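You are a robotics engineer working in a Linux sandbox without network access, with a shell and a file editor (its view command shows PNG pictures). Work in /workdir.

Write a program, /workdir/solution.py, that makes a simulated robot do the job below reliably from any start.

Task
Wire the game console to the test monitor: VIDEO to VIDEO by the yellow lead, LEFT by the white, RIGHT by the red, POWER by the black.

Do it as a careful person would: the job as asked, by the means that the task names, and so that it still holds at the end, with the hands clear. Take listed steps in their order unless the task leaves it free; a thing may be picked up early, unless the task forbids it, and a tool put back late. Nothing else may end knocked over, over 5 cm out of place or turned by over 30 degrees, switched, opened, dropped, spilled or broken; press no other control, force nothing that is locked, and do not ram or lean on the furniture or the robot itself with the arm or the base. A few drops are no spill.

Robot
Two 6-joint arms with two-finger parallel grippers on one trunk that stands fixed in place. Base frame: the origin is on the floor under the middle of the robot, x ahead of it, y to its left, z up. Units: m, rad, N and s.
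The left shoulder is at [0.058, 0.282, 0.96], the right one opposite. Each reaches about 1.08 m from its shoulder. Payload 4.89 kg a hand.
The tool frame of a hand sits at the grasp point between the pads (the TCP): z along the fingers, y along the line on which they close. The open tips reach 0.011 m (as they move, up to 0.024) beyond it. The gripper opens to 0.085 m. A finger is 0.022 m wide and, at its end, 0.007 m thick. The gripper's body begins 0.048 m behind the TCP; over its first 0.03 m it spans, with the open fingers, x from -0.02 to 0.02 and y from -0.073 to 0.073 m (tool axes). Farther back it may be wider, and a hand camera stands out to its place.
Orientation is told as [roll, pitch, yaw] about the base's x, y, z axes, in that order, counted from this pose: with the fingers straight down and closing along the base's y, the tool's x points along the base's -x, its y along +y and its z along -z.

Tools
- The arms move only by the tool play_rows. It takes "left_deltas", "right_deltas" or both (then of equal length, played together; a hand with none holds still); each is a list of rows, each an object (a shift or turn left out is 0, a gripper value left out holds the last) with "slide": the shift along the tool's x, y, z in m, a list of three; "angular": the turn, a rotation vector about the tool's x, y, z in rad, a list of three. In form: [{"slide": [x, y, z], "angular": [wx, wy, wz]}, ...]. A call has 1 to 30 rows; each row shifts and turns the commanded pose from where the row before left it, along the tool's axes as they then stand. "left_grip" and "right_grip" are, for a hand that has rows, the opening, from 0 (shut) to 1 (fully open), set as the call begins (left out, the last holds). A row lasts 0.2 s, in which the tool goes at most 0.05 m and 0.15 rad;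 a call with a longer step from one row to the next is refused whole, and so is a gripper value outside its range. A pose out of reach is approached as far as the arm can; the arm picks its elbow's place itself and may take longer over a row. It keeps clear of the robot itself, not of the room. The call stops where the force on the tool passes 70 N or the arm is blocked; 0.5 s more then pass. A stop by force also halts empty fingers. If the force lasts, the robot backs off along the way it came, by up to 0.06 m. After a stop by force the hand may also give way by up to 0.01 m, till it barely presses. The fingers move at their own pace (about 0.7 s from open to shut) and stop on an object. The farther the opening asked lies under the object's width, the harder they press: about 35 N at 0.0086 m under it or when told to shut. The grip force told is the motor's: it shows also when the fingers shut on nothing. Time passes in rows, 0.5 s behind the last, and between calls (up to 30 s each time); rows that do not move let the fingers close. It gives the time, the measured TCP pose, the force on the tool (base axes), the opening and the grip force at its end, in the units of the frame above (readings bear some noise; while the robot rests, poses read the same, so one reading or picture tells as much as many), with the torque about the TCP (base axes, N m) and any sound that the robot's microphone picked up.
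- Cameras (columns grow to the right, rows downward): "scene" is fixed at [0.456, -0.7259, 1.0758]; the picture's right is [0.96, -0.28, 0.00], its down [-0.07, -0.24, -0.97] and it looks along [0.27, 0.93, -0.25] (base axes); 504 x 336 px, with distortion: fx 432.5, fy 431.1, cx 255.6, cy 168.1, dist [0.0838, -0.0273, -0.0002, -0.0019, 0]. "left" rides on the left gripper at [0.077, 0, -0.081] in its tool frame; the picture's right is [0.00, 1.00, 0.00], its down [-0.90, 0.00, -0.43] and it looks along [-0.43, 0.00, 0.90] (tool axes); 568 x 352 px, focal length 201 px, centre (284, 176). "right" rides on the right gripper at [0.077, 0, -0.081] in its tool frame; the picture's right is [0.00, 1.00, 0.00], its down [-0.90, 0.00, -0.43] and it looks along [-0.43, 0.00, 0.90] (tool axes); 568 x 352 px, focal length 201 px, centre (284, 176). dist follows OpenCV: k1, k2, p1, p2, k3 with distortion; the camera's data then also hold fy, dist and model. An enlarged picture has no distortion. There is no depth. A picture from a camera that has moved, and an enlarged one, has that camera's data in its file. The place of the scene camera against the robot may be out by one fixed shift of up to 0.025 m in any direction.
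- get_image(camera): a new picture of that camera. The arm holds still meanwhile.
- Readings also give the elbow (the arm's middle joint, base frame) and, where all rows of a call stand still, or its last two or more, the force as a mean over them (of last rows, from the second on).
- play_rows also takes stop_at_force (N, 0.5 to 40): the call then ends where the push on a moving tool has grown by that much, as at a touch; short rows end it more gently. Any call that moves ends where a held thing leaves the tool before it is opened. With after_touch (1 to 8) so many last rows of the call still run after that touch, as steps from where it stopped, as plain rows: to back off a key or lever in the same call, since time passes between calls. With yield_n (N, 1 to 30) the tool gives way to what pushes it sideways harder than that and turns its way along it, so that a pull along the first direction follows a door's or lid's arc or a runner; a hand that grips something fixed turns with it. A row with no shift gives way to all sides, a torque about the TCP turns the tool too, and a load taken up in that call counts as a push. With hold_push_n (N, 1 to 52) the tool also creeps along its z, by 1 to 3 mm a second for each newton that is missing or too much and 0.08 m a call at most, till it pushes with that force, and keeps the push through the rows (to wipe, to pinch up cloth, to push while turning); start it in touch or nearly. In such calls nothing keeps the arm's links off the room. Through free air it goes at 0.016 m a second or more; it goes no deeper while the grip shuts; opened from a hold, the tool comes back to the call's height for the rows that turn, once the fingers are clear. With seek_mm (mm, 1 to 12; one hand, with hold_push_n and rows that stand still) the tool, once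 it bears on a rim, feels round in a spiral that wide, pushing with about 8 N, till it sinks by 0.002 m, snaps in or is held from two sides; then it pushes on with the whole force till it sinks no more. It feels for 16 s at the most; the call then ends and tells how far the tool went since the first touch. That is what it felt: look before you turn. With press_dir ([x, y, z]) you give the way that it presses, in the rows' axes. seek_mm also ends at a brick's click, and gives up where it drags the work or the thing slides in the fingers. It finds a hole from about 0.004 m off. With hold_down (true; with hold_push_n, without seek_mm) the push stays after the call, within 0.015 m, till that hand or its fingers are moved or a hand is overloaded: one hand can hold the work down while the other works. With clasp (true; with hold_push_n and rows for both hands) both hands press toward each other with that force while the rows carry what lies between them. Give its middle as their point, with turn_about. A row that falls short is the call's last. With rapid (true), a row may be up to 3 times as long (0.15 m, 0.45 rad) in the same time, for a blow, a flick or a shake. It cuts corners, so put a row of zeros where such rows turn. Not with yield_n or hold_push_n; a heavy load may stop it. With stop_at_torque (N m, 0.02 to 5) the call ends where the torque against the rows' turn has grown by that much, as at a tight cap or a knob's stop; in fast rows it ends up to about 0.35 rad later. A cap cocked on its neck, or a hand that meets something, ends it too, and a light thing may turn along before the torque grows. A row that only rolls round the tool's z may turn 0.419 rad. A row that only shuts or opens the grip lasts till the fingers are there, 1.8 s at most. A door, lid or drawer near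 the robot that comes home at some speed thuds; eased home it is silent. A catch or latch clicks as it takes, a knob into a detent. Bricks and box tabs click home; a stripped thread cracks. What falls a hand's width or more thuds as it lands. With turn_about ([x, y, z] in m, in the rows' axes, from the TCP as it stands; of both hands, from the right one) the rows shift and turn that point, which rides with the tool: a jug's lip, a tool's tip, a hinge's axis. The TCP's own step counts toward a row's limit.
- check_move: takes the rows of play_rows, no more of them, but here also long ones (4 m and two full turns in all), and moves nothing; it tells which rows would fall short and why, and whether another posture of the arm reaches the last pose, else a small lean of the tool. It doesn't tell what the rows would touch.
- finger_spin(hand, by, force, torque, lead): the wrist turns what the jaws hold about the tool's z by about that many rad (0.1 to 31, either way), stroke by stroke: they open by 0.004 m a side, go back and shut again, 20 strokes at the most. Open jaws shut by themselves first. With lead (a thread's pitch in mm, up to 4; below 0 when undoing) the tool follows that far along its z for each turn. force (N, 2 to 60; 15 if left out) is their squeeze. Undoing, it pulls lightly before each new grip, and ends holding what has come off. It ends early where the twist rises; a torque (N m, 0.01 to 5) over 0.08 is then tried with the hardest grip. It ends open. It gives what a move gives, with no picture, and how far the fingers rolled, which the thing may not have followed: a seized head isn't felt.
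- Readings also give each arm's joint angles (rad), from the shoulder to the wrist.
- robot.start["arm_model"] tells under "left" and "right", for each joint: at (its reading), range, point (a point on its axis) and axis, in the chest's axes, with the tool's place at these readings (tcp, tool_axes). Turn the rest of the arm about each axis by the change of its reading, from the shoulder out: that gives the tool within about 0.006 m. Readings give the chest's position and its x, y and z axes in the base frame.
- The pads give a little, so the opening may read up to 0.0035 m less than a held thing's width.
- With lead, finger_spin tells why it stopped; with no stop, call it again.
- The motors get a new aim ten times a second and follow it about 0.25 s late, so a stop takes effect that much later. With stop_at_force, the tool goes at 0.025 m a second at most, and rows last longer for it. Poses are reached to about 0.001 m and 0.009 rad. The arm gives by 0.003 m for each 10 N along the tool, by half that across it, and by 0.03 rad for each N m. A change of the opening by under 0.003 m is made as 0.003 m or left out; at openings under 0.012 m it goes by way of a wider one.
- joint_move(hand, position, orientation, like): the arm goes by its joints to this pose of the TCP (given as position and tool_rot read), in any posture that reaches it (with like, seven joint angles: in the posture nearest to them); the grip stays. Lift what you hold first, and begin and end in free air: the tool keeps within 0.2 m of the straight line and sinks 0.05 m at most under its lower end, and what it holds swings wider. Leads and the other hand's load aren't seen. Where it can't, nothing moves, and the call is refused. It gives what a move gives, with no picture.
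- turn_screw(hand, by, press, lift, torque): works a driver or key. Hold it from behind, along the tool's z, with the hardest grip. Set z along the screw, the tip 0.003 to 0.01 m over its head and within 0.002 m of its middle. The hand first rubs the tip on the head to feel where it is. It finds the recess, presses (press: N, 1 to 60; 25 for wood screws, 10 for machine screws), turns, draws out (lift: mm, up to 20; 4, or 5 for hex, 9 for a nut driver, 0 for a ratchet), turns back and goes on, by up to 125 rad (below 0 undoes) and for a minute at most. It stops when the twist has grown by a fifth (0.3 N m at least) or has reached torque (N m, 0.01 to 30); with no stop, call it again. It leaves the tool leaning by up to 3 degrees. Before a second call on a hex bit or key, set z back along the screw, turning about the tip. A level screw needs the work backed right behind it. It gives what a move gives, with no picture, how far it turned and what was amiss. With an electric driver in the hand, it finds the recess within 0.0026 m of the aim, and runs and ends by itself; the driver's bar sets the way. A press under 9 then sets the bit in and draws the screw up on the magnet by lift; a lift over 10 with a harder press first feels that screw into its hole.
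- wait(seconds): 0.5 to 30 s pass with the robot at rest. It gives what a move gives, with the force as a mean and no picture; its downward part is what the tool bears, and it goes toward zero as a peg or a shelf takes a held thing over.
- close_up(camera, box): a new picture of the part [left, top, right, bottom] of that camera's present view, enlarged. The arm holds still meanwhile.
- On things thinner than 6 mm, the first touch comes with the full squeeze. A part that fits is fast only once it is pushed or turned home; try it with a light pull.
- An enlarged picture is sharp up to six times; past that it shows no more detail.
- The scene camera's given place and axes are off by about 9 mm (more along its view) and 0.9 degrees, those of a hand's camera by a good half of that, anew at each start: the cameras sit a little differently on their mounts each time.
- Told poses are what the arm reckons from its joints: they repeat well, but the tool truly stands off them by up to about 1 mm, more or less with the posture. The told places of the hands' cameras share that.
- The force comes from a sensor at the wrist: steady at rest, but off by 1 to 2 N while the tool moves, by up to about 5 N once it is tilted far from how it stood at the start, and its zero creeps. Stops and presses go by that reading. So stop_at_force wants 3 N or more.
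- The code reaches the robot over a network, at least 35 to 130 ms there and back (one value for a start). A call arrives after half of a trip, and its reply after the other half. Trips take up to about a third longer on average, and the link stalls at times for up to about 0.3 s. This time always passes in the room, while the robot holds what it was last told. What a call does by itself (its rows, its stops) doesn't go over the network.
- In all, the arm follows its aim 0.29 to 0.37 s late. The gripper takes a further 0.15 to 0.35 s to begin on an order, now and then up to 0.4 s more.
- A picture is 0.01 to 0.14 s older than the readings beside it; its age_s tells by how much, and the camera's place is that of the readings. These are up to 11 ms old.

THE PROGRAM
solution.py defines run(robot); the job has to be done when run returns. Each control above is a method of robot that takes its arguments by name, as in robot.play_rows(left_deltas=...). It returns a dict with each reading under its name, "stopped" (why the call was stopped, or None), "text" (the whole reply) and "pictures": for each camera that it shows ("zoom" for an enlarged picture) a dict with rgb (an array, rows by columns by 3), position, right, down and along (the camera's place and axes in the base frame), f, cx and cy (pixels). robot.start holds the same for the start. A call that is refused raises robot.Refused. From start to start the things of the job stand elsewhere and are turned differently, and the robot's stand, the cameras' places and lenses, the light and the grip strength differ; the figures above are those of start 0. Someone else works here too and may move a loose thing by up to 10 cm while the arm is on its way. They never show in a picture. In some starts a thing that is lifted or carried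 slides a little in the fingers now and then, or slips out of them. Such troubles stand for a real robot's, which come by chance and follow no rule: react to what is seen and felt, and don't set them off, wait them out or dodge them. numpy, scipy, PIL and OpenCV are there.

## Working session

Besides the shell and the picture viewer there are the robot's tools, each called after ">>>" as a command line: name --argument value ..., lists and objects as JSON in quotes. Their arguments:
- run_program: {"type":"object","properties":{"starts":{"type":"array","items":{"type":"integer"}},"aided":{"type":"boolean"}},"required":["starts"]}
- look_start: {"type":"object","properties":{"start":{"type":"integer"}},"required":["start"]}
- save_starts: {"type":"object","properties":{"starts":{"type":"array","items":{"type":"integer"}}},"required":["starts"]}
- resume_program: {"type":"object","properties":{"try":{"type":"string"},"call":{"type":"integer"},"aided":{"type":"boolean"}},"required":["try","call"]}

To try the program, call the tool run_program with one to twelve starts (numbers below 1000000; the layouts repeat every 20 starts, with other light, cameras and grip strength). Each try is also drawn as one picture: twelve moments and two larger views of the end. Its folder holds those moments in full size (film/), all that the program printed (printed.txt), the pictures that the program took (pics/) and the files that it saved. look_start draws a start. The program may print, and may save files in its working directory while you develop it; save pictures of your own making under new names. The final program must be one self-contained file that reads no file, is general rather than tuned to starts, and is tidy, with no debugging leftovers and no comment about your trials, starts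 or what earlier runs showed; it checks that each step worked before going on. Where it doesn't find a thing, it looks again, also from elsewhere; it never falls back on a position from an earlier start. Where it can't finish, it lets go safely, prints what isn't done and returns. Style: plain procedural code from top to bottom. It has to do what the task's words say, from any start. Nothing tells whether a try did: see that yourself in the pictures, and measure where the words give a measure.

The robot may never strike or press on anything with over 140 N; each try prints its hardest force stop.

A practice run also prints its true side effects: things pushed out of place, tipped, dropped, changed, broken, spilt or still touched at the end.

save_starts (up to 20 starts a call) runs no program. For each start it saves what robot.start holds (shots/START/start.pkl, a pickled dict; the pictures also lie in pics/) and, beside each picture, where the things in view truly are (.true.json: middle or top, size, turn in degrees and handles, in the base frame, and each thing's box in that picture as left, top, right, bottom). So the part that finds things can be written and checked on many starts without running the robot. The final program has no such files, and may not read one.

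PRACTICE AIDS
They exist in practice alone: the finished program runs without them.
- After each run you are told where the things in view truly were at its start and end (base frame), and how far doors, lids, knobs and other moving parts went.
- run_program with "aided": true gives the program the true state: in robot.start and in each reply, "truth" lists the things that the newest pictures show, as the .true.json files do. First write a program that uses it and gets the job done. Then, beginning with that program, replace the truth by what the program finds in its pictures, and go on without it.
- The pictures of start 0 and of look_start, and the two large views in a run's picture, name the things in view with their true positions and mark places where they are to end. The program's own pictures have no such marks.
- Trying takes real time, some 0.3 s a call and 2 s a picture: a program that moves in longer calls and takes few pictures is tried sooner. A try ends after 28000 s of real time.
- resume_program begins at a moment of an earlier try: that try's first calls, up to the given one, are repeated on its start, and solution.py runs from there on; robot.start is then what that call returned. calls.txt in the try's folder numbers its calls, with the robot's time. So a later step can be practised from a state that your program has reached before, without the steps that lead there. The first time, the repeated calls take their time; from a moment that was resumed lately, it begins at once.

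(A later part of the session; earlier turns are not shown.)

View /workdir/tmp/ends.png

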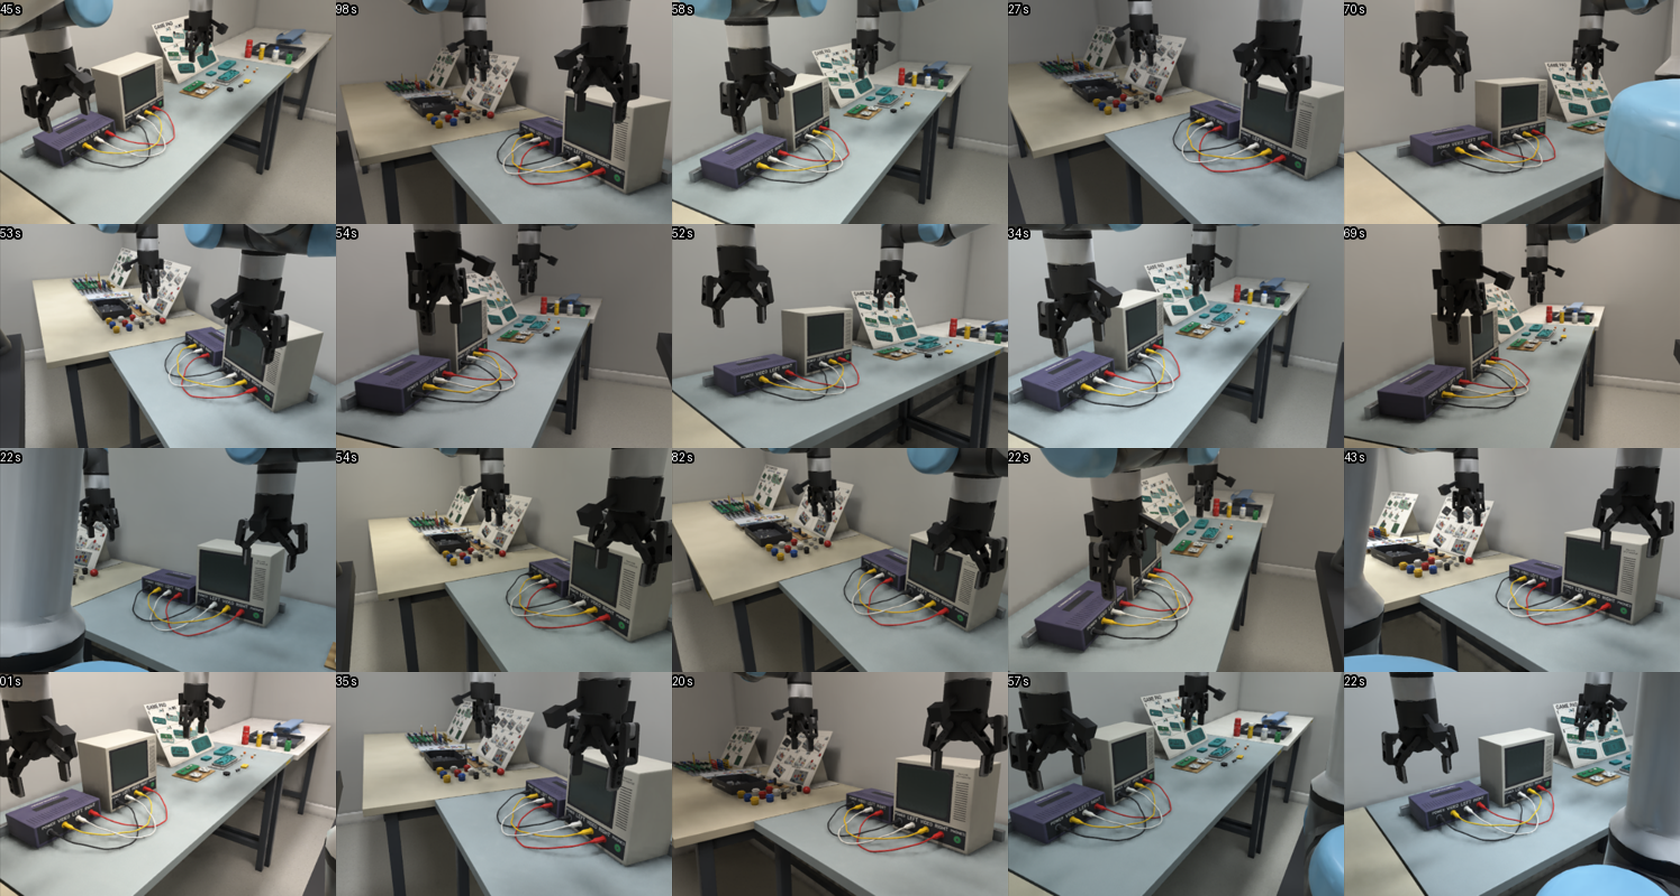

